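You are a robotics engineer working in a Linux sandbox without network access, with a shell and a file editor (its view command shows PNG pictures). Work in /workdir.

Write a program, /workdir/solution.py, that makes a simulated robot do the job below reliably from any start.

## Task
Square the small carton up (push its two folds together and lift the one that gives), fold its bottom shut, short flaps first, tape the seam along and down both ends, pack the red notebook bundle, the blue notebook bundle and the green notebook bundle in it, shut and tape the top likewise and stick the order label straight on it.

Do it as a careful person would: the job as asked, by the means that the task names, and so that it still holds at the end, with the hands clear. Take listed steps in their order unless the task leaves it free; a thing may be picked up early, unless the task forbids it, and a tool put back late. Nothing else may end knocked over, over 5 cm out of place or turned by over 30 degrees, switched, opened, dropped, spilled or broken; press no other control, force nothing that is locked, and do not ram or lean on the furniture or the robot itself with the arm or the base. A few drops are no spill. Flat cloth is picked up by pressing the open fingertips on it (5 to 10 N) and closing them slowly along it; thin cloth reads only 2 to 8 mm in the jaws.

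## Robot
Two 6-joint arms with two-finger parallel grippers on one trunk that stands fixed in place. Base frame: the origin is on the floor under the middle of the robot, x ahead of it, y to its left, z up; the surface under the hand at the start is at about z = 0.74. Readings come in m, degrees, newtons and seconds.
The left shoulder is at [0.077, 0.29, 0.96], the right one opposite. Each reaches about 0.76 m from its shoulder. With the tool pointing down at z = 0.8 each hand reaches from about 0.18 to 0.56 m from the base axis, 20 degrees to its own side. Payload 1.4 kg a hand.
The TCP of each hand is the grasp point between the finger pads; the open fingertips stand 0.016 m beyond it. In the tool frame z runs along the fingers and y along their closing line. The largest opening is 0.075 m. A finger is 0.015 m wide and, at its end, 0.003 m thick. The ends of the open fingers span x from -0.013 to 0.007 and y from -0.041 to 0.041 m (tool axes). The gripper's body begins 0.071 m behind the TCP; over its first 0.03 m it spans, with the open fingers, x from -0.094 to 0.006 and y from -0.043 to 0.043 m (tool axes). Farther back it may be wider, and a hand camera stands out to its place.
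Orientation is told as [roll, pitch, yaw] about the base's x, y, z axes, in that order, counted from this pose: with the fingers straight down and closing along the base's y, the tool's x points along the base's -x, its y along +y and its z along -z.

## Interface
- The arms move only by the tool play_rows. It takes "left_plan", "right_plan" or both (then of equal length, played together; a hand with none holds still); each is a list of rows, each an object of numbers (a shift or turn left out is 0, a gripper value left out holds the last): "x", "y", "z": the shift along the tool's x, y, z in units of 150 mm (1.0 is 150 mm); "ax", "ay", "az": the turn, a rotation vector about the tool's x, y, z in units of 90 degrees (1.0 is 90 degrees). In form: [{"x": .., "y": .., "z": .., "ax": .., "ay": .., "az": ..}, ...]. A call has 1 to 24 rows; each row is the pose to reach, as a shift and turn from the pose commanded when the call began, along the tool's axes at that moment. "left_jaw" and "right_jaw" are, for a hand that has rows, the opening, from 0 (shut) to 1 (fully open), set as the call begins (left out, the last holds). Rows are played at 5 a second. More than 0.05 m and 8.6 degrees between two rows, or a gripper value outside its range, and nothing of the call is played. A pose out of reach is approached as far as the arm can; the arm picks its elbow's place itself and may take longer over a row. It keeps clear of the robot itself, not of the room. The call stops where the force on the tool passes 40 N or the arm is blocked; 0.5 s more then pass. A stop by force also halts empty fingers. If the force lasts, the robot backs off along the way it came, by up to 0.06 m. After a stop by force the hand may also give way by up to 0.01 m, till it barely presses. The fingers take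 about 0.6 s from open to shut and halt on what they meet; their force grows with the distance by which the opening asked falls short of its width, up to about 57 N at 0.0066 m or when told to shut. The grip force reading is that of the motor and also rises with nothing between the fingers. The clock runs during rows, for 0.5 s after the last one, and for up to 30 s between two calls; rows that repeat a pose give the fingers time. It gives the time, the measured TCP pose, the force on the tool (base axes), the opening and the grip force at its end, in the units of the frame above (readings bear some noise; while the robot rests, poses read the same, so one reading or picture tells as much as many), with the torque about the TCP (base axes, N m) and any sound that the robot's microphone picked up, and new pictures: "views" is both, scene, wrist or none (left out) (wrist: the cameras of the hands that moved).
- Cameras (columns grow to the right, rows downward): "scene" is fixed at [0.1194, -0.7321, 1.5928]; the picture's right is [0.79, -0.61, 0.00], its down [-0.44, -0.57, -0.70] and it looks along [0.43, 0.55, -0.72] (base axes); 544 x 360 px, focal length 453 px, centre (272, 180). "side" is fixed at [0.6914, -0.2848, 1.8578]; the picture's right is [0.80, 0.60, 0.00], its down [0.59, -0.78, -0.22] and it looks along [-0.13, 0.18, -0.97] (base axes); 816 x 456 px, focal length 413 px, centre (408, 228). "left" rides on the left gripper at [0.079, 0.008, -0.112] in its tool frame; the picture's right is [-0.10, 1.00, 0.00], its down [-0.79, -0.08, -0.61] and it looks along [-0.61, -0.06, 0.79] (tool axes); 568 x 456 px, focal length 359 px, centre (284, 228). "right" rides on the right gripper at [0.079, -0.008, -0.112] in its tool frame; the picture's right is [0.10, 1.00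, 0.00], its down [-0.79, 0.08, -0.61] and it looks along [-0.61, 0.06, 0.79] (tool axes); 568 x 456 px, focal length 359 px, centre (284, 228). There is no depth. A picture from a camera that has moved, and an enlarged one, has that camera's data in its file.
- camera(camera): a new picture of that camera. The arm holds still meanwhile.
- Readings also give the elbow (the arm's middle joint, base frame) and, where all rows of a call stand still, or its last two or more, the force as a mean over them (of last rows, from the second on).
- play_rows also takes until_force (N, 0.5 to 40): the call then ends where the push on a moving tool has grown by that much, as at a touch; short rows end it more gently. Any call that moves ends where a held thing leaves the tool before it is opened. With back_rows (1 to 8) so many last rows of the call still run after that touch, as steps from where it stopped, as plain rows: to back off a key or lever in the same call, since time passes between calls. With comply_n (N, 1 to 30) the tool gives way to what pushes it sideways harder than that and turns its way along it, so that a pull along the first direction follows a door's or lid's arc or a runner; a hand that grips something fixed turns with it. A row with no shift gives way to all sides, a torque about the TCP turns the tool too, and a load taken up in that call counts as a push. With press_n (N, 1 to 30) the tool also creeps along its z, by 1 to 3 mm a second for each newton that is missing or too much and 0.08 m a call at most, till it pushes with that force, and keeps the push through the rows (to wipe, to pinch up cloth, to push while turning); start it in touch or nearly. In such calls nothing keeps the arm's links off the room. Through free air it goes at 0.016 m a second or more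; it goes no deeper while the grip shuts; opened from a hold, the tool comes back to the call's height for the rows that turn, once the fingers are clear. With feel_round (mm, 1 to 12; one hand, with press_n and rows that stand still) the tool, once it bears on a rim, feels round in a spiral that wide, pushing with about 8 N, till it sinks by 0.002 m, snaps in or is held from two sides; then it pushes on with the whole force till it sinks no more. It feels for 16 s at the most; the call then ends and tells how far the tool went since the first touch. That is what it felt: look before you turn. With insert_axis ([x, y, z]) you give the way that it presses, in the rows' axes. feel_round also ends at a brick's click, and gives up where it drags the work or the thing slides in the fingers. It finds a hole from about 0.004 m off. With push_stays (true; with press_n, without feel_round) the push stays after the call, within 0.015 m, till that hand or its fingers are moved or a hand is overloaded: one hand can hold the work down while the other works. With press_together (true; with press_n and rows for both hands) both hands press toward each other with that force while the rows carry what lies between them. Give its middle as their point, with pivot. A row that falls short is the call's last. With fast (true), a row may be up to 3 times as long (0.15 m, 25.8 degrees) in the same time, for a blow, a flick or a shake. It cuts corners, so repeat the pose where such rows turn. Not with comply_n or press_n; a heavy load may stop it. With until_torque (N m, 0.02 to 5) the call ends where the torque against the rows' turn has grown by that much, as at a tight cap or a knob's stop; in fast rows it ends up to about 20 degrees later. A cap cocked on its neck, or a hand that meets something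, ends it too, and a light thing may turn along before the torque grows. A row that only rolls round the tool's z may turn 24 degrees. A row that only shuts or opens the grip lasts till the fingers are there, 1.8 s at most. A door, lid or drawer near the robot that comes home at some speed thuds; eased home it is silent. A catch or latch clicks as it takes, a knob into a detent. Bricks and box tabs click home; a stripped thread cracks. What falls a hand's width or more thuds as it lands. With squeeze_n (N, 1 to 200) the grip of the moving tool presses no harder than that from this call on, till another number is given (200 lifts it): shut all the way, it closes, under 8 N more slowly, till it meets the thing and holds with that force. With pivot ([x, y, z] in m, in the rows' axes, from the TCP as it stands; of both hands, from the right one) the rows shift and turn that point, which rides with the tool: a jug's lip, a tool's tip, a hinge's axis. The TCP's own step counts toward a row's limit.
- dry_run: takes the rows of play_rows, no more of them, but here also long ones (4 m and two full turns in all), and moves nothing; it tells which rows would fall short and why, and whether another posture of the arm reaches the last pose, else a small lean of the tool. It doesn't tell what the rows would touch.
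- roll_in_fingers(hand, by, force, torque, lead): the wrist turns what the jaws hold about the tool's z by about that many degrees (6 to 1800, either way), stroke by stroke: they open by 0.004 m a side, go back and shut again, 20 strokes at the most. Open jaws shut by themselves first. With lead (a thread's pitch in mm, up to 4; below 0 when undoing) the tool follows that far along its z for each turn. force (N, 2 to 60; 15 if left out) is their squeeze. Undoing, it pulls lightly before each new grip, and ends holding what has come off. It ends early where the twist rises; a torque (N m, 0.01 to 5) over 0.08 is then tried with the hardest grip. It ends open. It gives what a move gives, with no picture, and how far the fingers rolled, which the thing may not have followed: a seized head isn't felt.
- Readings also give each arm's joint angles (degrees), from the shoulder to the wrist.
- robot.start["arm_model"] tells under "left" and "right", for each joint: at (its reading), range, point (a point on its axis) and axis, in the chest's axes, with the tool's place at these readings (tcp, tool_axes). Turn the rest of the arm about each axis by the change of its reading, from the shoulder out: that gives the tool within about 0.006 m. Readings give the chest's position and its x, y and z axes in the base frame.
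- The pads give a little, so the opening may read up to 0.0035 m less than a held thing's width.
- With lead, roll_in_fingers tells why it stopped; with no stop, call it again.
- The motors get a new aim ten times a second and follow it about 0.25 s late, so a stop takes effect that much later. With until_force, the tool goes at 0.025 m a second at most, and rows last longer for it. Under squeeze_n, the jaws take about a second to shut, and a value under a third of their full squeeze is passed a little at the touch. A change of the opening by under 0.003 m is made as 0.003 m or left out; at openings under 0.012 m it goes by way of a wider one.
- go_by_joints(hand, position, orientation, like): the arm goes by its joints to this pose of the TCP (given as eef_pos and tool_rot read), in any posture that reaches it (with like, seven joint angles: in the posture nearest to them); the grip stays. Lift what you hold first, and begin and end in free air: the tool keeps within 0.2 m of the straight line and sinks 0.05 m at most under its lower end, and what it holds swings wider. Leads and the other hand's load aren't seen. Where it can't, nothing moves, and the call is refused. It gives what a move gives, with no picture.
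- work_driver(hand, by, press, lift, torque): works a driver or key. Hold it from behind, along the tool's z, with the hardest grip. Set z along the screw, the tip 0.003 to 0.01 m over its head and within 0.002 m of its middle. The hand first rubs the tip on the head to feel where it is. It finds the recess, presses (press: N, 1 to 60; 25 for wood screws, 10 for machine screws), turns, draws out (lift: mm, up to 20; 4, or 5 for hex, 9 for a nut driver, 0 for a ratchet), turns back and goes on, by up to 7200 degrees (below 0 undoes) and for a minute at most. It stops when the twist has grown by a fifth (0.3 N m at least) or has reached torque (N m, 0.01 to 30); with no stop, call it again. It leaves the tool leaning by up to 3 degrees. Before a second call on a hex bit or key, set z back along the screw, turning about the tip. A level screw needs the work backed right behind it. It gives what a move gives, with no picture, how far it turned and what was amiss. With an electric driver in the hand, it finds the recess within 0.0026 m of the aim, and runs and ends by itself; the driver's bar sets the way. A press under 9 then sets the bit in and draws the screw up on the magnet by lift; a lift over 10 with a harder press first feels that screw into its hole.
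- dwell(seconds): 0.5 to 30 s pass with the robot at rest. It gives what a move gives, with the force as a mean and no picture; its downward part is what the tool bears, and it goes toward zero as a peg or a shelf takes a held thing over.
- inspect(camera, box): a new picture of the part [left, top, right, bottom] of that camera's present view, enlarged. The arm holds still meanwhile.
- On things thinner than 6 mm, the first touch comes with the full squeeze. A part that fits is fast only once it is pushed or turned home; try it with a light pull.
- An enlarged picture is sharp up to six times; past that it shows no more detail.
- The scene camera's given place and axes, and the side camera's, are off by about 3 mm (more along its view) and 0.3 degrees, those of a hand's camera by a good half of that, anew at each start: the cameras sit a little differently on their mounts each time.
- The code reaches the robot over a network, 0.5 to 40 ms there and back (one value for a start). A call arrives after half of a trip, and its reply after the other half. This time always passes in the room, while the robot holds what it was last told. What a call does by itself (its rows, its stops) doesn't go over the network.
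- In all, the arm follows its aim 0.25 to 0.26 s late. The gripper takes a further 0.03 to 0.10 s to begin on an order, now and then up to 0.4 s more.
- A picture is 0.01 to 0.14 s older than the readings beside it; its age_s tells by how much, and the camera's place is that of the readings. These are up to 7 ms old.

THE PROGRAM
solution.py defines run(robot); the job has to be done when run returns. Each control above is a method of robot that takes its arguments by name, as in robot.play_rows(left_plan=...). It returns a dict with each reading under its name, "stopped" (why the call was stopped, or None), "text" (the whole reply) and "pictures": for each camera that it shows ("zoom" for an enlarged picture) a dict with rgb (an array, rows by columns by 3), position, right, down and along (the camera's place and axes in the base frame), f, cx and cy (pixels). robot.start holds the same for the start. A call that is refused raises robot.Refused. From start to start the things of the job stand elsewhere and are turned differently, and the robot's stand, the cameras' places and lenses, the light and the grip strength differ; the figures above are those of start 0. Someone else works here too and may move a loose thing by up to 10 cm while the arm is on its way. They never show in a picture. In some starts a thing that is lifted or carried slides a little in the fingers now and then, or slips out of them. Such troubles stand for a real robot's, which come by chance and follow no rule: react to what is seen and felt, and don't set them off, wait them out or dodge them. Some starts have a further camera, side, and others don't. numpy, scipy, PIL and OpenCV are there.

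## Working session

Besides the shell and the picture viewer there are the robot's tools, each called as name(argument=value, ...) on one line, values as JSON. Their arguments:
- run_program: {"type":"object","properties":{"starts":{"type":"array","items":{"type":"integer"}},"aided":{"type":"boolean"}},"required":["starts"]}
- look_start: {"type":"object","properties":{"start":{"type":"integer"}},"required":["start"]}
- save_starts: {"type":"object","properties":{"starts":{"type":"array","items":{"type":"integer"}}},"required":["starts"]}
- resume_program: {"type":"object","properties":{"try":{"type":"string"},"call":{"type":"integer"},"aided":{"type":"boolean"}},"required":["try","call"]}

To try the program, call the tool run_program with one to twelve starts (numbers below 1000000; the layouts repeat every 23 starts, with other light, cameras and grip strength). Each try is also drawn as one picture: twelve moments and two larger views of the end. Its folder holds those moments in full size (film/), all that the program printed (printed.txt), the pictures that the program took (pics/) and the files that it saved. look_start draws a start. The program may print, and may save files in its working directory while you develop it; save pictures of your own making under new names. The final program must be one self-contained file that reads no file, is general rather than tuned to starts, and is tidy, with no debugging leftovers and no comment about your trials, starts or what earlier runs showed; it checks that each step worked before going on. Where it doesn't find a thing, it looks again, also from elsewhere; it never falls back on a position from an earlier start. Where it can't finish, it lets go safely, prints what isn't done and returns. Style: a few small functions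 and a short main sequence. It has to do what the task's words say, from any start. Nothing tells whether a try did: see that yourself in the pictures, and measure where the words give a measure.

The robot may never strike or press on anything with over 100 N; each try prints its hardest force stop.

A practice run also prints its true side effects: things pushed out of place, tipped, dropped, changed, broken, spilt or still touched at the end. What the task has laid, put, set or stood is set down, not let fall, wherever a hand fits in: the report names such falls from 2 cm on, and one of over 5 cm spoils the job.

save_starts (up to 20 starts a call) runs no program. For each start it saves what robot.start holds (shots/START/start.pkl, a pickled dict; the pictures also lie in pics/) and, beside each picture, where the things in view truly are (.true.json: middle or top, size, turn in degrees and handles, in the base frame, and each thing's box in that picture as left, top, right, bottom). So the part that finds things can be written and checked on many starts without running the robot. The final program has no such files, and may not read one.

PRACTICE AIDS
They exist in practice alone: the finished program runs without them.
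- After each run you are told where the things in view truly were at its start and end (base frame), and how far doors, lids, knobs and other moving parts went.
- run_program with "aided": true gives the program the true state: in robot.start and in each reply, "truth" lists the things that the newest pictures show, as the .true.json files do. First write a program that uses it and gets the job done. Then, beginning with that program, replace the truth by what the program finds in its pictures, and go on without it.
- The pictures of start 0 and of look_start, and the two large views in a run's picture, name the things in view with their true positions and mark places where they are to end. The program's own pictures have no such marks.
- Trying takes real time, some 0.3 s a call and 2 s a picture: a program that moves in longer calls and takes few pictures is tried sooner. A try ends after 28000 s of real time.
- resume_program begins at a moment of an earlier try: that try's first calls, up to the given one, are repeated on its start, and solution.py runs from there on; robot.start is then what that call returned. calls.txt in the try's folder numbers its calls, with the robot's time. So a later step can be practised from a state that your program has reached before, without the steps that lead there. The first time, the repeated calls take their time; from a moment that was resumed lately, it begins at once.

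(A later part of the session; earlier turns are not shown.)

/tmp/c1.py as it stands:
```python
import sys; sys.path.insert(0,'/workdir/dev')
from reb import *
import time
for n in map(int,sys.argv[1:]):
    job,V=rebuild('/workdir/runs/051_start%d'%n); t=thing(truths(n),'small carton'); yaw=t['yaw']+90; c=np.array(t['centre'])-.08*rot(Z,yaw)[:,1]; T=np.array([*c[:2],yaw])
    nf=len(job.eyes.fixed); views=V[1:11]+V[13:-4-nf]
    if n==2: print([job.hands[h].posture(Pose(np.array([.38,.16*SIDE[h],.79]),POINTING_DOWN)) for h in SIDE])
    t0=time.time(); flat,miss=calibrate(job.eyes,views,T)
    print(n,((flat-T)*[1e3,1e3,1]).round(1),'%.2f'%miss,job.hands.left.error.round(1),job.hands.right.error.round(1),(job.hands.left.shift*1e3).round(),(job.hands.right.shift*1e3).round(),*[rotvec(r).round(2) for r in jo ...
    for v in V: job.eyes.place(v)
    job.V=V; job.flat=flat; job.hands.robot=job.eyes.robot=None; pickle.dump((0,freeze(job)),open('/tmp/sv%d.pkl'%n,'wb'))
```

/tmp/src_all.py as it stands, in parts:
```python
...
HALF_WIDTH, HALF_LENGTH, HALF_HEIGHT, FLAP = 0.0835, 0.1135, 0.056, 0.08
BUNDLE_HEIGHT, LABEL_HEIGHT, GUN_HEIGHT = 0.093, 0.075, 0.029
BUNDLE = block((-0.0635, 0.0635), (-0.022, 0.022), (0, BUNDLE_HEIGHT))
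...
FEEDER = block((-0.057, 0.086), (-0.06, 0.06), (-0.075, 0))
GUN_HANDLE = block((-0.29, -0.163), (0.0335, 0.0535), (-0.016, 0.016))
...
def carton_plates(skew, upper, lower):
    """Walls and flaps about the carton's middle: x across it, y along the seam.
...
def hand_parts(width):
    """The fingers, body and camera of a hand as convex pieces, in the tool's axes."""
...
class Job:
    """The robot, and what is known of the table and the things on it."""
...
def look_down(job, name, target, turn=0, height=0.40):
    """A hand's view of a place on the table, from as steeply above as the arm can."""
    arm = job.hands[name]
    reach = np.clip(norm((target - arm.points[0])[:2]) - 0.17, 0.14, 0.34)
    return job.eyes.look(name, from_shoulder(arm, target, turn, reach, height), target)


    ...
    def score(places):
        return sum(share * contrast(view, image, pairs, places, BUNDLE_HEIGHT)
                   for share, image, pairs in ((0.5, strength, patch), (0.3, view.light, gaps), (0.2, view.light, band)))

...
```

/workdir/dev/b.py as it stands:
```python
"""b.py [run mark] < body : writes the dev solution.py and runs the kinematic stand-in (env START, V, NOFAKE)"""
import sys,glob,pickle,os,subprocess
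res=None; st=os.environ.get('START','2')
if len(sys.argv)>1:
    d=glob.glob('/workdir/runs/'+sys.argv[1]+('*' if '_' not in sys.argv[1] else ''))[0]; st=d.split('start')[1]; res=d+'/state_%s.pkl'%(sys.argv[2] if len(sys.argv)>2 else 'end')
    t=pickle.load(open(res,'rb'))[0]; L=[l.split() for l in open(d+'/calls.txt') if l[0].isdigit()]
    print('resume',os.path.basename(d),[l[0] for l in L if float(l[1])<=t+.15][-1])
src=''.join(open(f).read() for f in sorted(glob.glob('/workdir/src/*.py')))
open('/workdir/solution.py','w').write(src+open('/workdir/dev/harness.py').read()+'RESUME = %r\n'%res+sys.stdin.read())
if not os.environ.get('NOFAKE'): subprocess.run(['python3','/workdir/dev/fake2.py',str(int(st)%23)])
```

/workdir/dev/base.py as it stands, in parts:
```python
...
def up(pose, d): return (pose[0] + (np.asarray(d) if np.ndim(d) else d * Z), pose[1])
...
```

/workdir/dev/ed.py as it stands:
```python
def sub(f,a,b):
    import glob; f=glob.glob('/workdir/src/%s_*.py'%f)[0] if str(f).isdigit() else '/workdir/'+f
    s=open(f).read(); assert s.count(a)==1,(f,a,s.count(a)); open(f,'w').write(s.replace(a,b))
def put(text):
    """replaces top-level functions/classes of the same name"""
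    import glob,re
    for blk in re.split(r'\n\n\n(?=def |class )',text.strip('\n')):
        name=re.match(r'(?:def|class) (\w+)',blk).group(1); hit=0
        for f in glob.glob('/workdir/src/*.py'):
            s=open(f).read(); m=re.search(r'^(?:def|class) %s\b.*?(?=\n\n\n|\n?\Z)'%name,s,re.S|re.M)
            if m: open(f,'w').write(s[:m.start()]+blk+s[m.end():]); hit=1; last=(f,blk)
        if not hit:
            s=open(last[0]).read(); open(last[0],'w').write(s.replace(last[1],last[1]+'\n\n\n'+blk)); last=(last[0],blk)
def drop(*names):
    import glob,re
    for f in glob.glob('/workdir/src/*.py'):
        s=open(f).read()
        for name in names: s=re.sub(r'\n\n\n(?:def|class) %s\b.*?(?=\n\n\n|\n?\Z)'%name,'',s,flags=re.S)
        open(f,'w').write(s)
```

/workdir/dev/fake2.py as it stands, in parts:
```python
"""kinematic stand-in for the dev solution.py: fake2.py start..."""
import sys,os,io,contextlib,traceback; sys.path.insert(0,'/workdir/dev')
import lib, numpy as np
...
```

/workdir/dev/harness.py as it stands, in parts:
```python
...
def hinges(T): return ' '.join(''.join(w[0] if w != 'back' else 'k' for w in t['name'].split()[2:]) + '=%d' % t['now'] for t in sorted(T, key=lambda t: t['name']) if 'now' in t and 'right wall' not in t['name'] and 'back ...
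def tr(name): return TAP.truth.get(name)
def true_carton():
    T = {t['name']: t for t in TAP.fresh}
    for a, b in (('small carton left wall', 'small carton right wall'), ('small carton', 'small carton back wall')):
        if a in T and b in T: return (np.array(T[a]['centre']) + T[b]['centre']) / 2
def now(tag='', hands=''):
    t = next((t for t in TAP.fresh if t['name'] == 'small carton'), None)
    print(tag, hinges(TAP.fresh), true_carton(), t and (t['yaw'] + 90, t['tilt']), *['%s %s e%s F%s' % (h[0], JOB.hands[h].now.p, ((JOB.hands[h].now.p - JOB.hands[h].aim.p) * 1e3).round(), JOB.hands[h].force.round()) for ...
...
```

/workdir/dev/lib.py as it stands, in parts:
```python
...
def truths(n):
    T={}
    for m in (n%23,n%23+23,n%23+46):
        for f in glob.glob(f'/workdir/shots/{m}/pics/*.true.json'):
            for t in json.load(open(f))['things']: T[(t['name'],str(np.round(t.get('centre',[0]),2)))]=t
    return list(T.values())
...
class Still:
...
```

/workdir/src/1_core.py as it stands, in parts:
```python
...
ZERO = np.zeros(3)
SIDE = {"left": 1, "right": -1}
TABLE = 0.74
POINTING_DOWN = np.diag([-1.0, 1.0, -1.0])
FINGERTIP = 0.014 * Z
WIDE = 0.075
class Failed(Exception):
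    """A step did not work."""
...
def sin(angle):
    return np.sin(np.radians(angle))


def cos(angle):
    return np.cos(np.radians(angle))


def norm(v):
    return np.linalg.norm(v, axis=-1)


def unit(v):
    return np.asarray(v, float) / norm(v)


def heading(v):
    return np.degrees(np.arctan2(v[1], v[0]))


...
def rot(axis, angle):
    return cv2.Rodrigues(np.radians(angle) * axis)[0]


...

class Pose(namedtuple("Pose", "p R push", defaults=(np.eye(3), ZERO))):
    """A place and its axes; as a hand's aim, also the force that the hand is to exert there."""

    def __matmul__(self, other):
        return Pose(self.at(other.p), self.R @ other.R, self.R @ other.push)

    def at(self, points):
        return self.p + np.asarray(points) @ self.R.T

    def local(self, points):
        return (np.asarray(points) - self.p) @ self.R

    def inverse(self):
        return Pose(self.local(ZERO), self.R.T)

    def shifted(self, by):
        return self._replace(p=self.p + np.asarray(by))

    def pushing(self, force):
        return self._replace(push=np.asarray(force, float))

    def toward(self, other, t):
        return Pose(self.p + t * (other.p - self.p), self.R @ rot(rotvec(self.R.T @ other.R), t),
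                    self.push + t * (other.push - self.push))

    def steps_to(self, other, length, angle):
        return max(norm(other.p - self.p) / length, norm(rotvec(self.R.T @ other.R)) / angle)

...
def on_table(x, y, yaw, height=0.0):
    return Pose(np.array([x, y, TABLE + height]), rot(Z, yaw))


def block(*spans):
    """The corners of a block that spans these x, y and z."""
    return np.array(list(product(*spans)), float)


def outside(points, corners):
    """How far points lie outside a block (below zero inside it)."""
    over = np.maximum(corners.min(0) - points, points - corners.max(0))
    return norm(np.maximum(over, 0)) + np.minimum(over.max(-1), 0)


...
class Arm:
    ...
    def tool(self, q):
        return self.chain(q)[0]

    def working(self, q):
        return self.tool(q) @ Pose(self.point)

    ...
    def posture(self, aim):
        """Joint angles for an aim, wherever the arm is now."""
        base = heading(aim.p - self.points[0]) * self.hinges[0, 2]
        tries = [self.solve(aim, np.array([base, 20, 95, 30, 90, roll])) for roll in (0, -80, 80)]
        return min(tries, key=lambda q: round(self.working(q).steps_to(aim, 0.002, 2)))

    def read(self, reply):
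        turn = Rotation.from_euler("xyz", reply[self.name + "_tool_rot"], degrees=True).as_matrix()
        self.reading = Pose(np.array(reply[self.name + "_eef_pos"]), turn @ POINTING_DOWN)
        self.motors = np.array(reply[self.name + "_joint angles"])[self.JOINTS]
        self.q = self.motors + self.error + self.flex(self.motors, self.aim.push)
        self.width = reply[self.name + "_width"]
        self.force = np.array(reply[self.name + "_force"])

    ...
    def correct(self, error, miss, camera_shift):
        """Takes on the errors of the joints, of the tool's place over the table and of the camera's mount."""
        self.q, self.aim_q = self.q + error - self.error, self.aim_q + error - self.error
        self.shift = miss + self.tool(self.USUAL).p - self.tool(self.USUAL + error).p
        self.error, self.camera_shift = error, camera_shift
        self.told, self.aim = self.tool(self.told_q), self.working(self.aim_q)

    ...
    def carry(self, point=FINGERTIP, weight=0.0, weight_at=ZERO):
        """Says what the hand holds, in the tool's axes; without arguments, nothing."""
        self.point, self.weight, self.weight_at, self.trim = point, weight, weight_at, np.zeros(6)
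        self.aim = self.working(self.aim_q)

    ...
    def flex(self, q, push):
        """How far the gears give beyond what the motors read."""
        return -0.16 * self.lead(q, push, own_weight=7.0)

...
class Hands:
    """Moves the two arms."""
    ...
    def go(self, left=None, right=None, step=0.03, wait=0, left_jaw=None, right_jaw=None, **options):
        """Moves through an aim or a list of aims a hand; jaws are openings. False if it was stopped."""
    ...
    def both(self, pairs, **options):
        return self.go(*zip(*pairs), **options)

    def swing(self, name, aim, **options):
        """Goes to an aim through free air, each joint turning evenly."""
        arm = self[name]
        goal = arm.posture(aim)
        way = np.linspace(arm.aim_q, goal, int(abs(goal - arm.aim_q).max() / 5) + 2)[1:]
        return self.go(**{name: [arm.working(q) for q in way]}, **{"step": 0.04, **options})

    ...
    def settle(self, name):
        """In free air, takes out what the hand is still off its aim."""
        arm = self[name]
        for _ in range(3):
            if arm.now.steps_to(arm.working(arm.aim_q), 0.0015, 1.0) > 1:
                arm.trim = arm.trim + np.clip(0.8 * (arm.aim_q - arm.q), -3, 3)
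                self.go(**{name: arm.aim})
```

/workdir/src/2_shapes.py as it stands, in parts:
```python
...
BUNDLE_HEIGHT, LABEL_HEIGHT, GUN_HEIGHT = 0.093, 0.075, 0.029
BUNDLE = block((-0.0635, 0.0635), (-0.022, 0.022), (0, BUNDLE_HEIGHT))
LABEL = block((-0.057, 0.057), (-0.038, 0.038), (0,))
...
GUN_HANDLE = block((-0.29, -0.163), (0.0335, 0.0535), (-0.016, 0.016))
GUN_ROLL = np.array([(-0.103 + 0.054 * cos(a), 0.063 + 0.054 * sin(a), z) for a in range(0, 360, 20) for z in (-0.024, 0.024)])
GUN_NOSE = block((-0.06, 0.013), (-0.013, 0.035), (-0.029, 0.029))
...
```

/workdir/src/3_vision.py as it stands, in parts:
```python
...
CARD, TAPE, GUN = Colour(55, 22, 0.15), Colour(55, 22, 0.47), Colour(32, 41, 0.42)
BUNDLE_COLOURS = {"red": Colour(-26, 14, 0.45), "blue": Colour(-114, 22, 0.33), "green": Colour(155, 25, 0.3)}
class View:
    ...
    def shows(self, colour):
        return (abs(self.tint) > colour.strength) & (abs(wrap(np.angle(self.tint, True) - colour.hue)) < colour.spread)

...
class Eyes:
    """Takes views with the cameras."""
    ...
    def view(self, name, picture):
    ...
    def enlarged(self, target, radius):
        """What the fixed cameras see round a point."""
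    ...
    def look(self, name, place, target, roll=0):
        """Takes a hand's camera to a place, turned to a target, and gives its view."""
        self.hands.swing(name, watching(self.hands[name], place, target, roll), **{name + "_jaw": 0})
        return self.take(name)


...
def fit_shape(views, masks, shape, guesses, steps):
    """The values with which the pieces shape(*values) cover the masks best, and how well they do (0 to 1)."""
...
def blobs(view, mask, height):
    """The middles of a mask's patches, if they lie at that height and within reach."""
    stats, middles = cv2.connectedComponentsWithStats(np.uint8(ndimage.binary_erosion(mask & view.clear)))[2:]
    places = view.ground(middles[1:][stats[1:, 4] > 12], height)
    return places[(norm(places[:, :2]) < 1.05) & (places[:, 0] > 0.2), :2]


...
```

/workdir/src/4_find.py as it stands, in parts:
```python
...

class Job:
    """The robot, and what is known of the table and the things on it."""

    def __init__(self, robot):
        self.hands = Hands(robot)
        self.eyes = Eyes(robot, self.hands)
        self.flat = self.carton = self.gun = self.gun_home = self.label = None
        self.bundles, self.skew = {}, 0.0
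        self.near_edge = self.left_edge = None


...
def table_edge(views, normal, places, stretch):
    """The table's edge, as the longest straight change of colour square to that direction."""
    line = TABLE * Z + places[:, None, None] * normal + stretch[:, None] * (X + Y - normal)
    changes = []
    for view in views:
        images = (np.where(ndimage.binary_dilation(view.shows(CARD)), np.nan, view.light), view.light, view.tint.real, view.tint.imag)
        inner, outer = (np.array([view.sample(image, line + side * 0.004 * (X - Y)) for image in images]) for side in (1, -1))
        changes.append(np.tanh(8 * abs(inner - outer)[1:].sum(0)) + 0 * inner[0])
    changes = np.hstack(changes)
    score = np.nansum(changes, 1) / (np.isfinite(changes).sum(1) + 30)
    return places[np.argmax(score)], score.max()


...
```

```bash
cd /workdir && python3 - <<'E'
import sys; sys.path.insert(0,'dev')
from ed import *
sub(1,"self.tool(self.USUAL + error).p","self.tool(self.USUAL + error + self.flex(self.USUAL, ZERO)).p")
sub(1,'''class Pose(namedtuple''','''def pointing(roll=0.0, pitch=0.0, yaw=0.0):
    """The axes of a tool that is turned from straight down about x, then y, then z."""
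    return rot(Z, yaw) @ rot(Y, pitch) @ rot(X, roll) @ np.diag([-1.0, 1.0, -1.0])


class Pose(namedtuple''')
sub(1,"POINTING_DOWN = np.diag([-1.0, 1.0, -1.0])\n","")
sub(1,'''        turn = Rotation.from_euler("xyz", reply[self.name + "_tool_rot"], degrees=True).as_matrix()
        self.reading = Pose(np.array(reply[self.name + "_eef_pos"]), turn @ POINTING_DOWN)
''','''        self.reading = Pose(np.array(reply[self.name + "_eef_pos"]), pointing(*reply[self.name + "_tool_rot"]))
''')
sub(1,'''    def read(self, reply):''','''    def strain(self, aim):
        """How far an aim is out of reach, in millimetres or degrees."""
        return self.working(self.posture(aim)).steps_to(aim, 0.001, 1)

    def read(self, reply):''')
sub(2,'''GUN_ROLL = np.array([(-0.103 + 0.054 * cos(a), 0.063 + 0.054 * sin(a), z) for a in range(0, 360, 20) for z in (-0.024, 0.024)])''',
'''GUN_HUB = np.array([-0.103, 0.063, 0])
GUN_ROLL = GUN_HUB + [(0.054 * cos(a), 0.054 * sin(a), z) for a in range(0, 360, 20) for z in (-0.024, 0.024)]''')
put('''def fit_gun(view):
    """The tape gun, by its handle and its roll; and how sure that is."""
    def gun(*hub):
        return on_table(*hub, GUN_HEIGHT) @ Pose(-GUN_HUB)

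    mask = view.shows(GUN)
    guesses = [(x, y, yaw) for x, y in blobs(view, ndimage.binary_erosion(mask, iterations=16), GUN_HEIGHT)
               for yaw in range(-120, 121, 15)]
    hub, sureness = fit_shape([view], [mask], lambda *hub: [gun(*hub).at(GUN_HANDLE), gun(*hub).at(GUN_ROLL)],
                              guesses or [ZERO], (0.008, 0.008, 4))
    return np.r_[gun(*hub).p[:2], hub[2]], sureness


def seek(job, name, fit, guess, height, what, middle=ZERO):
    """Looks where a thing should be, and round about, till a view that is turned to it shows it well."""
    target, seen = np.array([*guess[:2], TABLE + height]), None
    round_about = [target + 0.12 * rot(Z, angle) @ X for angle in (180, 0, 90, -90)]
    for turn in (0, 0, 15, -15, 0, 20, -20, 0):
        place, sureness = fit(look_down(job, name, target, turn))
        thing = on_table(*place, height)
        if sureness > SURE:
            seen = thing
            if norm(thing.at(middle) - target) < 0.06:
                break
        moved = sureness > 0.6 and norm(thing.at(middle) - target) > 0.03
        target = thing.at(middle) if moved else round_about.pop(0) if round_about else target
    if seen is None:
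        raise Failed(f"the {what} is not to be seen")
    return seen


def find_gun(job, guess):
    job.gun = seek(job, "right", fit_gun, guess, GUN_HEIGHT, "tape gun", GUN_MIDDLE)
    return job.gun


def find_label(job, guess):
    job.label = seek(job, "left", fit_label, guess, LABEL_HEIGHT, "order label")
    return job.label


def find_bundle(job, colour, guess):
    job.bundles[colour] = seek(job, "left", lambda view: fit_bundle(view, colour), guess, BUNDLE_HEIGHT, colour + " bundle")
    return job.bundles[colour]


def survey(job):
    """Finds the errors of the arms and cameras, the edges of the table and all the things on it."""
    eyes = job.eyes
    flat, sureness = fit_flat([eyes.view(name, picture) for name, picture in eyes.robot.start["pictures"].items()])
    middle = on_table(*flat).p
    rest(job, "left")
    views = circle_views(job, "right", middle)
    rest(job, "right")
    views += eyes.enlarged(middle, 0.25) + circle_views(job, "left", middle)
    flat, miss = calibrate(eyes, views, flat)
    job.flat = on_table(*flat)
    views += [look_down(job, "left", np.array([x, y, TABLE + BUNDLE_HEIGHT]))
              for x, y in ((0.36, 0.02), (0.56, 0.05), (0.52, 0.27), (0.36, 0.27))]
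    job.near_edge = table_edge(views, X, np.arange(0.19, 0.45, 0.002), np.arange(-0.6, 0.3, 0.01))
    job.left_edge = table_edge(views, Y, np.arange(0.24, 0.6, 0.002), np.arange(0.3, 0.8, 0.01))
    for colour in BUNDLE_COLOURS:
        place, sureness = max((fit_bundle(view, colour) for view in views[-4:]), key=lambda found: found[1])
        job.bundles[colour] = on_table(*place, BUNDLE_HEIGHT) if sureness > SURE else find_bundle(job, colour, place)
    place, sureness = max(map(fit_label, views[-4:]), key=lambda found: found[1])
    job.label = on_table(*place, LABEL_HEIGHT) if sureness > SURE else find_label(job, place)
    rest(job, "left")
    job.gun_home = find_gun(job, job.flat.p + [0.06, -0.38, 0])


def rest(job, name):
    """Takes a hand up and aside."""
    job.hands.swing(name, Pose(np.array([0.33, 0.22 if name == "left" else -0.45, 1.03]), pointing(0, -20)))
''')
sub(4,"return places[np.argmax(score)], score.max()","return places[np.argmax(score)]")
sub(4,"class Job:","SURE = 0.75\n\n\nclass Job:")
sub(2,"(0, BUNDLE_HEIGHT))","(-BUNDLE_HEIGHT, 0))")
sub(2,"GUN_HUB = np.array([-0.103, 0.063, 0])","GUN_HUB, GUN_MIDDLE = np.array([-0.103, 0.063, 0]), np.array([-0.125, 0.05, 0])")
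E
cat > src/5_stage.py <<'E'


# ---------------------------------------------------------------- picking and placing

def clearance(job, points, ignore=None):
    """How far points keep from the label feeder and the bundles on the table."""
    things = [(job.label, FEEDER)] + [(place, BUNDLE) for colour, place in job.bundles.items() if colour != ignore]
    return min(outside(place.local(points), corners).min() for place, corners in things)


def hand_points(aim, width):
    return aim.at(np.vstack([outline(part) for part in hand_parts(width)]) - FINGERTIP)


def pick(job, name, aim, width, opening):
    """Comes down on a thing and grips it. False, with the hand up again, if nothing that wide is in the jaws."""
    hands, above = job.hands, aim.shifted(0.12 * Z)
    hands.swing(name, above, **{name + "_jaw": opening})
    for height in (0.05, 0):
        hands.go(**{name: aim.shifted(height * Z)})
        hands.settle(name)
    if abs(hands.grip(name, 0) - width) < 0.006:
        return True
    hands.grip(name, opening)
    hands.go(**{name: above})
    return False


def set_down(job, name, aim, opening):
    """Lowers what a hand holds till it stands, and lets go of it."""
    hands = job.hands
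    hands.go(**{name: aim.shifted(0.012 * Z)})
    hands.settle(name)
    hands[name].carry()
    hands.go(**{name: aim.shifted(-0.002 * Z)}, step=0.005, wait=1)
    hands.grip(name, opening)
    hands.go(**{name: aim.shifted(0.12 * Z)})


def gun_grip(gun, side, lean):
    """The fingertips' aim on the gun's handle; side says which way round the hand is."""
    R = pointing(0, -lean) @ rot(Z, 90 - 90 * side)
    return gun @ Pose(np.array([-0.195, 0.0435, 0]), R) @ Pose(FINGERTIP + 0.003 * Z)


def take_gun(job, side, lean):
    """Lifts the gun off the table; gives its pose in the axes of the fingertips."""
    arm = job.hands.right
    for _ in range(3):
        gun = find_gun(job, job.gun.at(GUN_MIDDLE))
        aim = gun_grip(gun, side, lean)
        if pick(job, "right", aim, 0.021, WIDE):
            held = arm.now.inverse() @ gun
            arm.carry(weight=4.0, weight_at=FINGERTIP + held.at(GUN_MIDDLE))
            job.hands.go(right=aim.shifted(0.035 * Z))
            return held
    raise Failed("the tape gun could not be gripped")


def move_gun(job, goal):
    arm = job.hands.right
    lean = min(range(20, 61, 10), key=lambda lean: max(2, *(arm.strain(gun_grip(gun, 1, lean)) for gun in (job.gun, goal))))
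    aim = goal @ take_gun(job, 1, lean).inverse()
    job.hands.go(right=aim.shifted(0.035 * Z))
    set_down(job, "right", aim, WIDE)
    job.gun = goal


def gun_stand(job):
    """Where the gun is out of the way and can be gripped the way round that taping needs."""
    handle = np.array([max(0.29, job.near_edge - 0.04), -0.68, 0])
    yaw = heading(handle - job.hands.right.points[0]) + 80
    return on_table(*handle[:2], yaw, GUN_HEIGHT) @ Pose(-GUN_HANDLE.mean(0))


def bundle_grip(bundle, lean=10):
    return bundle @ Pose(np.array([-0.012, 0, -0.010]), pointing(0, -lean)) @ Pose(FINGERTIP)


def take_bundle(job, colour):
    """Grips a bundle across its top, the way round that suits the arm."""
    arm = job.hands.left
    for _ in range(3):
        bundle = find_bundle(job, colour, job.bundles[colour].p)
        aim = min((bundle_grip(bundle @ Pose(ZERO, rot(Z, turn))) for turn in (0, 180)),
                  key=lambda aim: arm.strain(aim) + 0.02 * abs(arm.posture(aim)[5]))
        if pick(job, "left", aim, 0.0435, 0.07):
            return arm.carry(weight=3.5, weight_at=0.035 * Z)
    raise Failed(f"the {colour} bundle could not be gripped")


def room_to_work(job, points):
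    """How far points keep from where the left hand works on the carton."""
    return min(points[:, 1].min() - 0.10, outside(job.flat.local(points), block((-0.11, 0.11), (0, 0.32), (0, 1))).min())


def free_place(job, colour):
    """A place for a bundle that is out of the way and easy to reach."""
    shoulder = job.hands.left.points[0]

    def merit(place):
        corners, reach = place.at(outline(BUNDLE)), norm((place.p - shoulder)[:2])
        margins = (corners[:, 0].min() - job.near_edge + 0.03, min(job.left_edge + 0.015, 0.44) - corners[:, 1].max(), 0.49 - reach,
                   reach - 0.24, clearance(job, corners, colour) - 0.015, room_to_work(job, corners) + 0.015)
        return -sum(np.exp(-100 * np.array(margins)))

    return max((on_table(*place, BUNDLE_HEIGHT) for place in block(np.arange(0.3, 0.56, 0.015), np.arange(0.12, 0.4, 0.015), (0, -45, -85))),
               key=merit)


def make_room(job):
    """Stands the tape gun and the bundles clear of the place where the carton is made up."""
    move_gun(job, gun_stand(job))
    rest(job, "right")
    for colour in sorted(job.bundles, key=lambda colour: -job.bundles[colour].p[1]):
        if room_to_work(job, job.bundles[colour].at(outline(BUNDLE))) < 0:
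            take_bundle(job, colour)
            job.bundles[colour] = free_place(job, colour)
            aim = bundle_grip(job.bundles[colour])
            job.hands.go(left=[job.hands.left.aim.shifted(0.12 * Z), aim.shifted(0.12 * Z)])
            set_down(job, "left", aim, 0.07)
E
python3 - <<'E'
import sys; sys.path.insert(0,'/workdir/dev')
from ed import *
put('''def block(*spans):
    """The corners of a block that spans these x, y and z."""
    return np.array(list(product(*spans)), float)


def outline(corners):
    """The corners of a piece, and points on the lines between them."""
    return (corners[:, None] + 2 * corners).reshape(-1, 3) / 3
''')
E
cat > src/6_carton.py <<'E'


# ---------------------------------------------------------------- making up the carton

LYING = rot(Y, -90)


def carton_views(job, middle, names=SIDE):
    """Views of the carton from the given hands, each from its own side, and from the fixed cameras."""
    places = {"left": np.array([0.27, min(middle[1] + 0.3, 0.2), 1.17]), "right": np.array([0.24, middle[1] - 0.3, 1.17])}
    return [job.eyes.look(name, places[name], middle) for name in names] + job.eyes.enlarged(middle, 0.24)


def find_carton(job, guess, upper, lower, lying=False, names=SIDE):
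    """The carton's place on the table, near the guess, with its flaps folded in that far."""
    height = HALF_WIDTH if lying else HALF_HEIGHT + FLAP * cos(lower)

    def shape(x, y, yaw, skew):
        middle = on_table(x, y, yaw, height * cos(skew * lying)) @ Pose(ZERO, LYING if lying else np.eye(3))
        return middle.at(carton_plates(skew, upper, lower))

    views = carton_views(job, on_table(*guess.p[:2], 0, height).p, names)
    guesses = [*guess.p[:2], guess.yaw, 0] + block(*[(-0.08, -0.04, 0, 0.04, 0.08)] * 2, (-15, 0, 15), (0,))
    values, sureness = fit_shape(views, [view.shows(CARD) for view in views], shape, guesses, (0.01, 0.01, 4, 4))
    job.carton, job.skew = on_table(*values[:3]), values[3]
    return sureness


def squeezing(left, right, force, down=0.0):
    """Aims with which the two fingertips push toward each other."""
    line = unit(right.p - left.p)
    return left.pushing(force * line - down * Z), right.pushing(-force * line - down * Z)


def span(hands):
    return norm(hands.left.now.p - hands.right.now.p)


def touch_folds(job):
    """Sets a shut hand against each fold of the flat carton: the left on the table, the right just over it."""
    hands, flat = job.hands, job.flat
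    left = max((flat @ Pose(np.array([x, 0.207, 0]), pointing(-32, 0, yaw)) for x in (0, -0.02) for yaw in (0, -20, 20, -40, 40)),
               key=lambda aim: min(0.015, clearance(job, hand_points(aim, 0))))
    right = flat @ Pose(np.array([flat.local(left.p)[0], -0.21, 0]), pointing(45, 0, -20))
    hands.swing("left", left.shifted(0.13 * Z), left_jaw=0)
    hands.swing("right", right.shifted(0.13 * Z), right_jaw=0)
    hands.go(left.shifted(0.02 * Z), right.shifted(0.02 * Z))
    hands.go(*(aim.shifted(-0.004 * Z).pushing(-1.5 * Z) for aim in (left, right)), step=0.008)
    right = right.shifted((hands.right.now.p[2] - TABLE + 0.004) * Z)
    hands.go(right=right)
    hands.settle("right")
    hands.go(right=right.shifted(0.044 * flat.R[:, 1]), step=0.005)
    hands.go(*squeezing(left._replace(p=hands.left.now.p), right._replace(p=hands.right.now.p), 7))
    return left._replace(p=hands.left.now.p), right._replace(p=hands.right.now.p)


def open_up(job, place, bend):
    """Pushes the folds together, lifts the one that gives, and bends the carton past square at that place."""
    hands = job.hands
    left, right = touch_folds(job)
    slack = span(hands) - 0.38

    def opened(where, angle, force, lift=0.0, roll=52):
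        foot = where.at([job.flat.local(left.p)[0], HALF_LENGTH, left.p[2] - TABLE + lift])
        diagonal = where.R @ [0, -0.22 - 0.16 * cos(angle), 0.16 * sin(angle)]
        return squeezing(Pose(foot, where.R @ pointing(-roll) if roll else left.R),
                         Pose(foot + diagonal + slack * unit(diagonal), where.R @ pointing(45, 0, -20)), force)

    def angle():
        return np.degrees(np.arccos(np.clip(((span(hands) - slack) ** 2 - 0.074) / 0.0704, -1, 1)))

    log('slack', slack, left.p, right.p)
    for force in (9, 14, 18, 21, 24):
        hands.go(*squeezing(left, right.shifted(job.flat.R @ [0, 0.002, 0.04]), force), step=0.006)
        log(force, angle())
        if angle() > 32:
            break
    start = job.flat @ Pose(0.08 * Y)
    hands.both([opened(start, 45, 11, roll=0), opened(start.toward(place, 0.3), 65, 9, 0.012, roll=0), opened(place, 85, 8, 0.012)], step=0.012)
    log(85, angle())
    asked = 95
    for _ in range(4):
        hands.go(*opened(place, asked, 7), step=0.01)
        log(asked, angle())
        if angle() > bend - 2:
            break
        asked += bend - angle()
    hands.both([opened(place, 96, 3), opened(place, 88, 0)], step=0.01)
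    hands.go(*(arm.aim @ Pose(-0.04 * Z) for arm in (hands.left, hands.right)), step=0.01)
    hands.go(hands.left.aim.shifted([0, 0.03, 0.2]), hands.right.aim.shifted([0, -0.03, 0.06]))
    log('free')


def roll_carton(job, goal, axle, turn, pitches):
    """Holds the end walls between two fingertips and tips the carton about an edge on the table, which goes to the goal.

    axle: where the fingertips are from that edge; the edge itself is job.carton's y axis shifted along x by axle's offset.
    """
E
python3 - <<'E'
import sys; sys.path.insert(0,'/workdir/dev')
from ed import *
put('''def roll_carton(job, edge, goal, axle, turn, pitches):
    """Holds the end walls between two fingertips and tips the carton about an edge, which slides to the goal meanwhile.

    axle: where the fingertips hold it, from the edge; pitches: those of the hands at the start and at the end.
    """
    hands = job.hands

    def held(t, force, gap=0.0, lift=0.0, down=0.0):
        base = edge.toward(goal, min(1, t / 0.7))
        middle = base @ Pose(rot(Y, turn * t) @ axle + lift * Z)
        pitch = np.interp(t, (0, 0.72, 1), (pitches[0], 0.08 * pitches[0] + 0.92 * pitches[1], pitches[1]))
        return squeezing(Pose(middle.at((HALF_LENGTH + gap) * Y), pointing(-35, pitch, base.yaw)),
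                         Pose(middle.at((-HALF_LENGTH - gap) * Y), pointing(35, pitch, min(base.yaw, 10))), force, down)

    for name, aim in zip(SIDE, held(0, 0, 0.07, 0.25 - axle[2])):
        hands.swing(name, aim, **{name + "_jaw": 0})
    hands.both([held(0, 0, 0.06, 0.04), held(0, 0, 0.025)])
    hands.both([held(0, 0), held(0, 6)], step=0.008)
    log('axle', span(hands))
    hands.both([held(t, 6, lift=0.006) for t in np.linspace(0.05, 0.72, 8)], step=0.012)
    log('65')
    hands.both([held(t, 6, down=2) for t in np.linspace(0.78, 1, 5)], step=0.012)
    log('90')
    hands.both([held(1, 0), held(1, 0, 0.03)], step=0.008)
    hands.both([held(1, 0, 0.06, 0.03), held(1, 0, 0.07, 0.25 - (rot(Y, turn) @ axle)[2])])


def work_place(job, x, y, yaw=0.0):
    """A place in front of the robot, moved ahead if the table begins far from it."""
    return on_table(x + max(0, job.near_edge - 0.335), y, yaw)


def square_up(job):
    job.flat = on_table(*fit_flat([look_down(job, name, job.flat.p + 0.1 * SIDE[name] * Y, 25 * SIDE[name]) for name in SIDE])[0])
    place = work_place(job, 0.43, -0.24)
    open_up(job, place, 107)
    find_carton(job, place, (0, 0, 0, 0), 0, lying=True)


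def stand_upside_down(job):
    place = work_place(job, 0.385, -0.12)
    roll_carton(job, job.carton @ Pose((HALF_HEIGHT + FLAP) * X), place @ Pose(HALF_WIDTH * X), np.array([-0.17, 0, 0.092]), 90, (-68, -8))
    find_carton(job, place, (0, 0, 0, 0), 0)
''')
E
cat >> dev/harness.py <<'E'
# --
def log(*a): now(' '.join('%.4g' % x if isinstance(x, float) else str(x) for x in a), os.environ.get('HANDS', 'lr'))
def spy(name, tell):
    f = globals()[name]
    def g(*a, **k): r = f(*a, **k); print(' ', name, '%.0fs' % TAP.time, *tell(r, *a)); return r
    globals()[name] = g
def pp(P): return '(%.3f %.3f %.1f)' % (*P.p[:2], P.yaw)
spy('seek', lambda r, *a: (a[5], pp(r)))
spy('calibrate', lambda r, *a: r)
spy('find_carton', lambda r, *a: (pp(JOB.carton), 'skew %.1f sure %.2f' % (JOB.skew, r), 'true', true_carton(), [t['yaw'] + 90 for t in TAP.fresh if t['name'] == 'small carton'], hinges(TAP.fresh)))
def obstacles(job): return {k: v for k, v in dict(feeder=(job.label, FEEDER), gun=(job.gun, GUN_ROLL), **{c: (p, BUNDLE) for c, p in job.bundles.items()}).items() if v[0] is not None}
E
cat > dev/stubs.py <<'E'
def calibrate(eyes, views, flat): return flat, 0
def circle_views(job, name, target): return []
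GUNS={14:(.863,-.605,16),18:(.663,-.456,10),21:(.584,-.587,-7),22:(.713,-.666,21),2:(.615,-.603,10),5:(.628,-.72,-6),9:(.627,-.696,-6)}
def fit_flat(views):
    T=TAP.start['truth']; t=next(t for t in T if t['name']=='small carton left wall'); b=next(t for t in T if t['name']=='small carton back wall'); u=unit(np.subtract(t['centre'],b['centre']))
    return np.r_[(t['centre']-.11*u)[:2],heading(u)-90],1
def fit_gun(view):
    t=tr('red tape gun')
    if JOB.gun is not None: return np.r_[JOB.gun.p[:2],JOB.gun.yaw],1
    return np.array(GUNS.get(TAP.r.n) or (np.r_[(t['handles'][0]-rot(Z,t['yaw'])@[-.23,.0435,0])[:2],t['yaw']] if t else GUNS[2])),1
def fit_label(view): t=tr('order label'); return np.r_[t['centre'][:2],t['yaw']+90],1
def fit_bundle(view,c):
    if c in JOB.bundles: return np.r_[JOB.bundles[c].p[:2],JOB.bundles[c].yaw],1
    B=[t for t in TAP.start['truth'] if t['name']=='notebook bundle']+[dict(centre=[.35,.33],yaw=90),dict(centre=[.5,.33],yaw=90)]; t=B[list(BUNDLE_COLOURS).index(c)]; return np.r_[t['centre'][:2],t['yaw']+90],1
def table_edge(views,n,*a): return {14:(.385,.39),22:(.288,.286),9:(.234,.29)}.get(TAP.r.n,(.235,.34))[int(n[1])]
def find_carton(job,guess,upper,lower,lying=False,names=SIDE):
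    carton_views(job,on_table(*guess.p[:2],0,.1).p,names); job.carton=on_table(*guess.p[:2],guess.yaw); job.skew=0; return 1
Eyes.take=lambda s,n:None
Eyes.enlarged=lambda s,*a:[]
Hands.grip0=Hands.grip
def grip(s,name,w,**k): return s.grip0(name,w or (.0435 if name=='left' else .021),**k) if 'pick' in [f.name for f in traceback.extract_stack()] else s.grip0(name,w,**k)
Hands.grip=grip
E
sed -i 's/POINTING_DOWN/pointing()/' /tmp/c1.py
echo "def body(job):
    survey(job); mark('survey'); make_room(job); mark('room'); square_up(job); mark('square'); stand_upside_down(job)" | python3 dev/b.py; python3 dev/fake2.py 14 21
```

```text
fake 2 t=106 FAILED the left hand cannot reach [ 0.56 -0.01  0.91] ['stand_upside_down', 'roll_carton', 'both', 'go', 'orders']
    red left make_room>set_down 1.26 [770] 
    gun right square_up>open_up>touch_folds -0.316 [904] 
    table left square_up>open_up>touch_folds 5.73 [904] 
    table right square_up>open_up>touch_folds 6.58 [904] 
    table left square_up>open_up 7.04 [939] 
fake 14 t=62 FAILED the right hand cannot reach [ 0.6  -0.4   0.84] ['square_up', 'open_up', 'touch_folds', 'go', 'orders']
    table right make_room>move_gun>take_gun>pick 7.75 [755] 
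    body right make_room>move_gun>take_gun>pick>grip -6.12 [310] 
    table right make_room>move_gun>take_gun>pick>grip 7.98 [310] 
    table right make_room>move_gun>set_down 9.79 [770] 
    table right make_room>move_gun>set_down>grip 9.79 [310] 
    red left make_room>set_down 1.26 [770] 
    blue left make_room>set_down>grip 0.451 [310] 
fake 21 t=43 FAILED the left hand cannot reach [0.53 0.08 0.81] ['square_up', 'open_up', 'touch_folds', 'go', 'orders']
```

```bash
cd /workdir && python3 - <<'E'
import sys; sys.path.insert(0,'/workdir/dev')
from lib import *
job=Job(Still(start(2))); L,R=job.hands.left,job.hands.right
g=on_table(.863,-.605,16,GUN_HEIGHT)
for lean in (20,30,40,50): a=gun_grip(g,1,lean); q=R.posture(a); print(lean,R.strain(a).round(1),q.round(),((R.working(q).p-a.p)*1e3).round())
for n in range(23):
    T=truths(n); t=thing(T,'small carton left wall'); b=thing(T,'small carton back wall'); l=thing(T,'order label')
    if not (t and b and l): print(n,'missing',bool(t),bool(b),bool(l)); continue
    u=unit(np.subtract(t['centre'],b['centre'])); flat=on_table(*(t['centre']-.11*u)[:2],heading(u)-90); job.label=on_table(*l['centre'][:2],l['yaw']+90,.075)
    out=[]
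    for x,pitch,yaw in ((0,0,0),(-.02,-15,0),(-.02,-30,0),(-.02,0,30)):
        a=flat@Pose(np.array([x,.207,0]),pointing(-32,pitch,yaw)); out.append('%2d/%3d'%(L.strain(a),1e3*clearance(job,hand_points(a,0))))
    out.append('|')
    for x,pitch,yaw in ((0,0,-20),(-.02,-15,-20),(-.02,0,-35),(-.02,-30,-10)):
        out.append('%2d,%2d'%tuple(R.strain(flat@Pose(np.array([x,y,z]),pointing(45,pitch,yaw))) for y,z in ((-.2,0),(-.14,.11))))
    print(n,'%.2f %.2f %3d'%(*flat.p[:2],flat.yaw),*out)
for r,p,y in ((-32,0,0),(-32,-15,0),(-32,-30,0),(45,0,0),(45,-15,0),(45,-30,0)): print(r,p,[round(1e3*Pose(ZERO,pointing(r,p,y)).at(k-FINGERTIP)[:,2].min()) for k in hand_parts(0)])
E
```

```text
20 25.0 [-29.  88.  13.  42.  77. -40.] [-22.  12.  -0.]
30 29.6 [-30.  89.  12.  43.  70. -39.] [-26.  15.   0.]
40 12.3 [-32.  90.  13.  34.  64. -36.] [-8.  5.  0.]
50 9.1 [-34.  91.  13.  31.  56. -34.] [-8.  5.  0.]
0 0.46 -0.24  15  0/ 52  0/ 88  0/109  0/ 87 | 10, 6  0, 0  0, 0  0, 0
1 0.44 -0.22 -14  2/-21  0/-17  0/ -5  0/-32 |  0, 0  0, 0  0, 0  0, 0
2 0.43 -0.22   0  0/  3  0/ 38  0/ 58  0/ 42 |  0, 0  0, 0  0, 0  0, 0
3 0.45 -0.26  -2  0/ 28  0/ 61  0/ 80  0/ 69 |  0, 0  0, 0  0, 0  0, 0
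4 0.45 -0.23  -3  0/ 18  0/ 54  0/ 74  0/ 60 |  0, 0  0, 0  0, 0  0, 0
5 0.48 -0.24   4  0/-32  0/ -9  0/  8  0/ -8 |  0, 0  0, 0  0, 0  0, 0
6 0.43 -0.22   0  0/  3  0/ 38  0/ 58  0/ 42 |  0, 0  0, 0  0, 0  0, 0
7 0.49 -0.16   0  0/ 31  0/ 66  0/ 85  0/ 77 |  0, 0  0, 0  0, 0  0, 0
8 0.42 -0.18  -7  0/ 60  0/100  0/118  0/115 |  0, 0  0, 0  0, 0  0, 0
9 0.46 -0.33  -5  4/-19  0/ 14  0/ 34  0/ 27 |  0, 0  0, 0  0, 0  0, 0
10 0.40 -0.16  -2  0/ 48  0/ 85  0/105  0/ 99 |  0, 0  0, 0  0, 0  0, 0
11 0.40 -0.14  14  0/ 44  0/ 79  0/ 99  0/ 90 |  0, 0  0, 0  0, 0  0, 0
12 0.54 -0.26   0  5/-13  0/ -6  0/ 15  0/  5 | 10, 3  0, 0  0, 0  0, 0
13 0.52 -0.33 -27 87/ 11 37/-15 26/-23 35/-20 |  0, 0  0, 0  0, 0  0, 0
14 0.53 -0.21  20  0/171  0/210  0/230  0/208 | 21,16 18, 5 18, 6 14, 2
15 0.43 -0.27   0  0/  3  0/ 38  0/ 58  0/ 42 |  0, 0  0, 0  0, 0  0, 0
16 0.46 -0.26 -31 47/  9 14/ -7  2/-16 18/ -9 |  0, 0  0, 0  0, 0  0, 0
17 0.52 -0.26   0  5/-13  0/ 21  0/ 40  0/ 33 |  6, 1  0, 0  0, 0  0, 0
18 0.36 -0.16  -6  0/ 72  0/112  0/130  0/127 |  0, 0  0, 0  0, 0  0, 0
19 0.50 -0.13   0  0/-32  0/-17  0/ -1  0/-20 |  0, 0  0, 0  0, 0  0, 0
20 0.48 -0.17   0  0/  4  0/ 38  0/ 58  0/ 42 |  0, 0  0, 0  0, 0  0, 0
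21 0.47 -0.12 -17  9/-17  0/-11  0/  0  0/-24 |  0, 0  0, 0  0, 0  0, 0
22 0.43 -0.36 -12 20/ 66  0/ 70  0/ 82  0/ 55 |  0, 0  0, 0  0, 0  0, 0
-32 0 [-3, -2, 43, 84, 106, 87]
-32 -15 [-4, -3, 40, 84, 84, 56]
-32 -30 [-5, -4, 34, 79, 56, 21]
45 0 [-1, -4, 23, 62, 85, 66]
45 -15 [-3, -5, 21, 63, 64, 36]
45 -30 [-4, -6, 17, 59, 38, 3]
```

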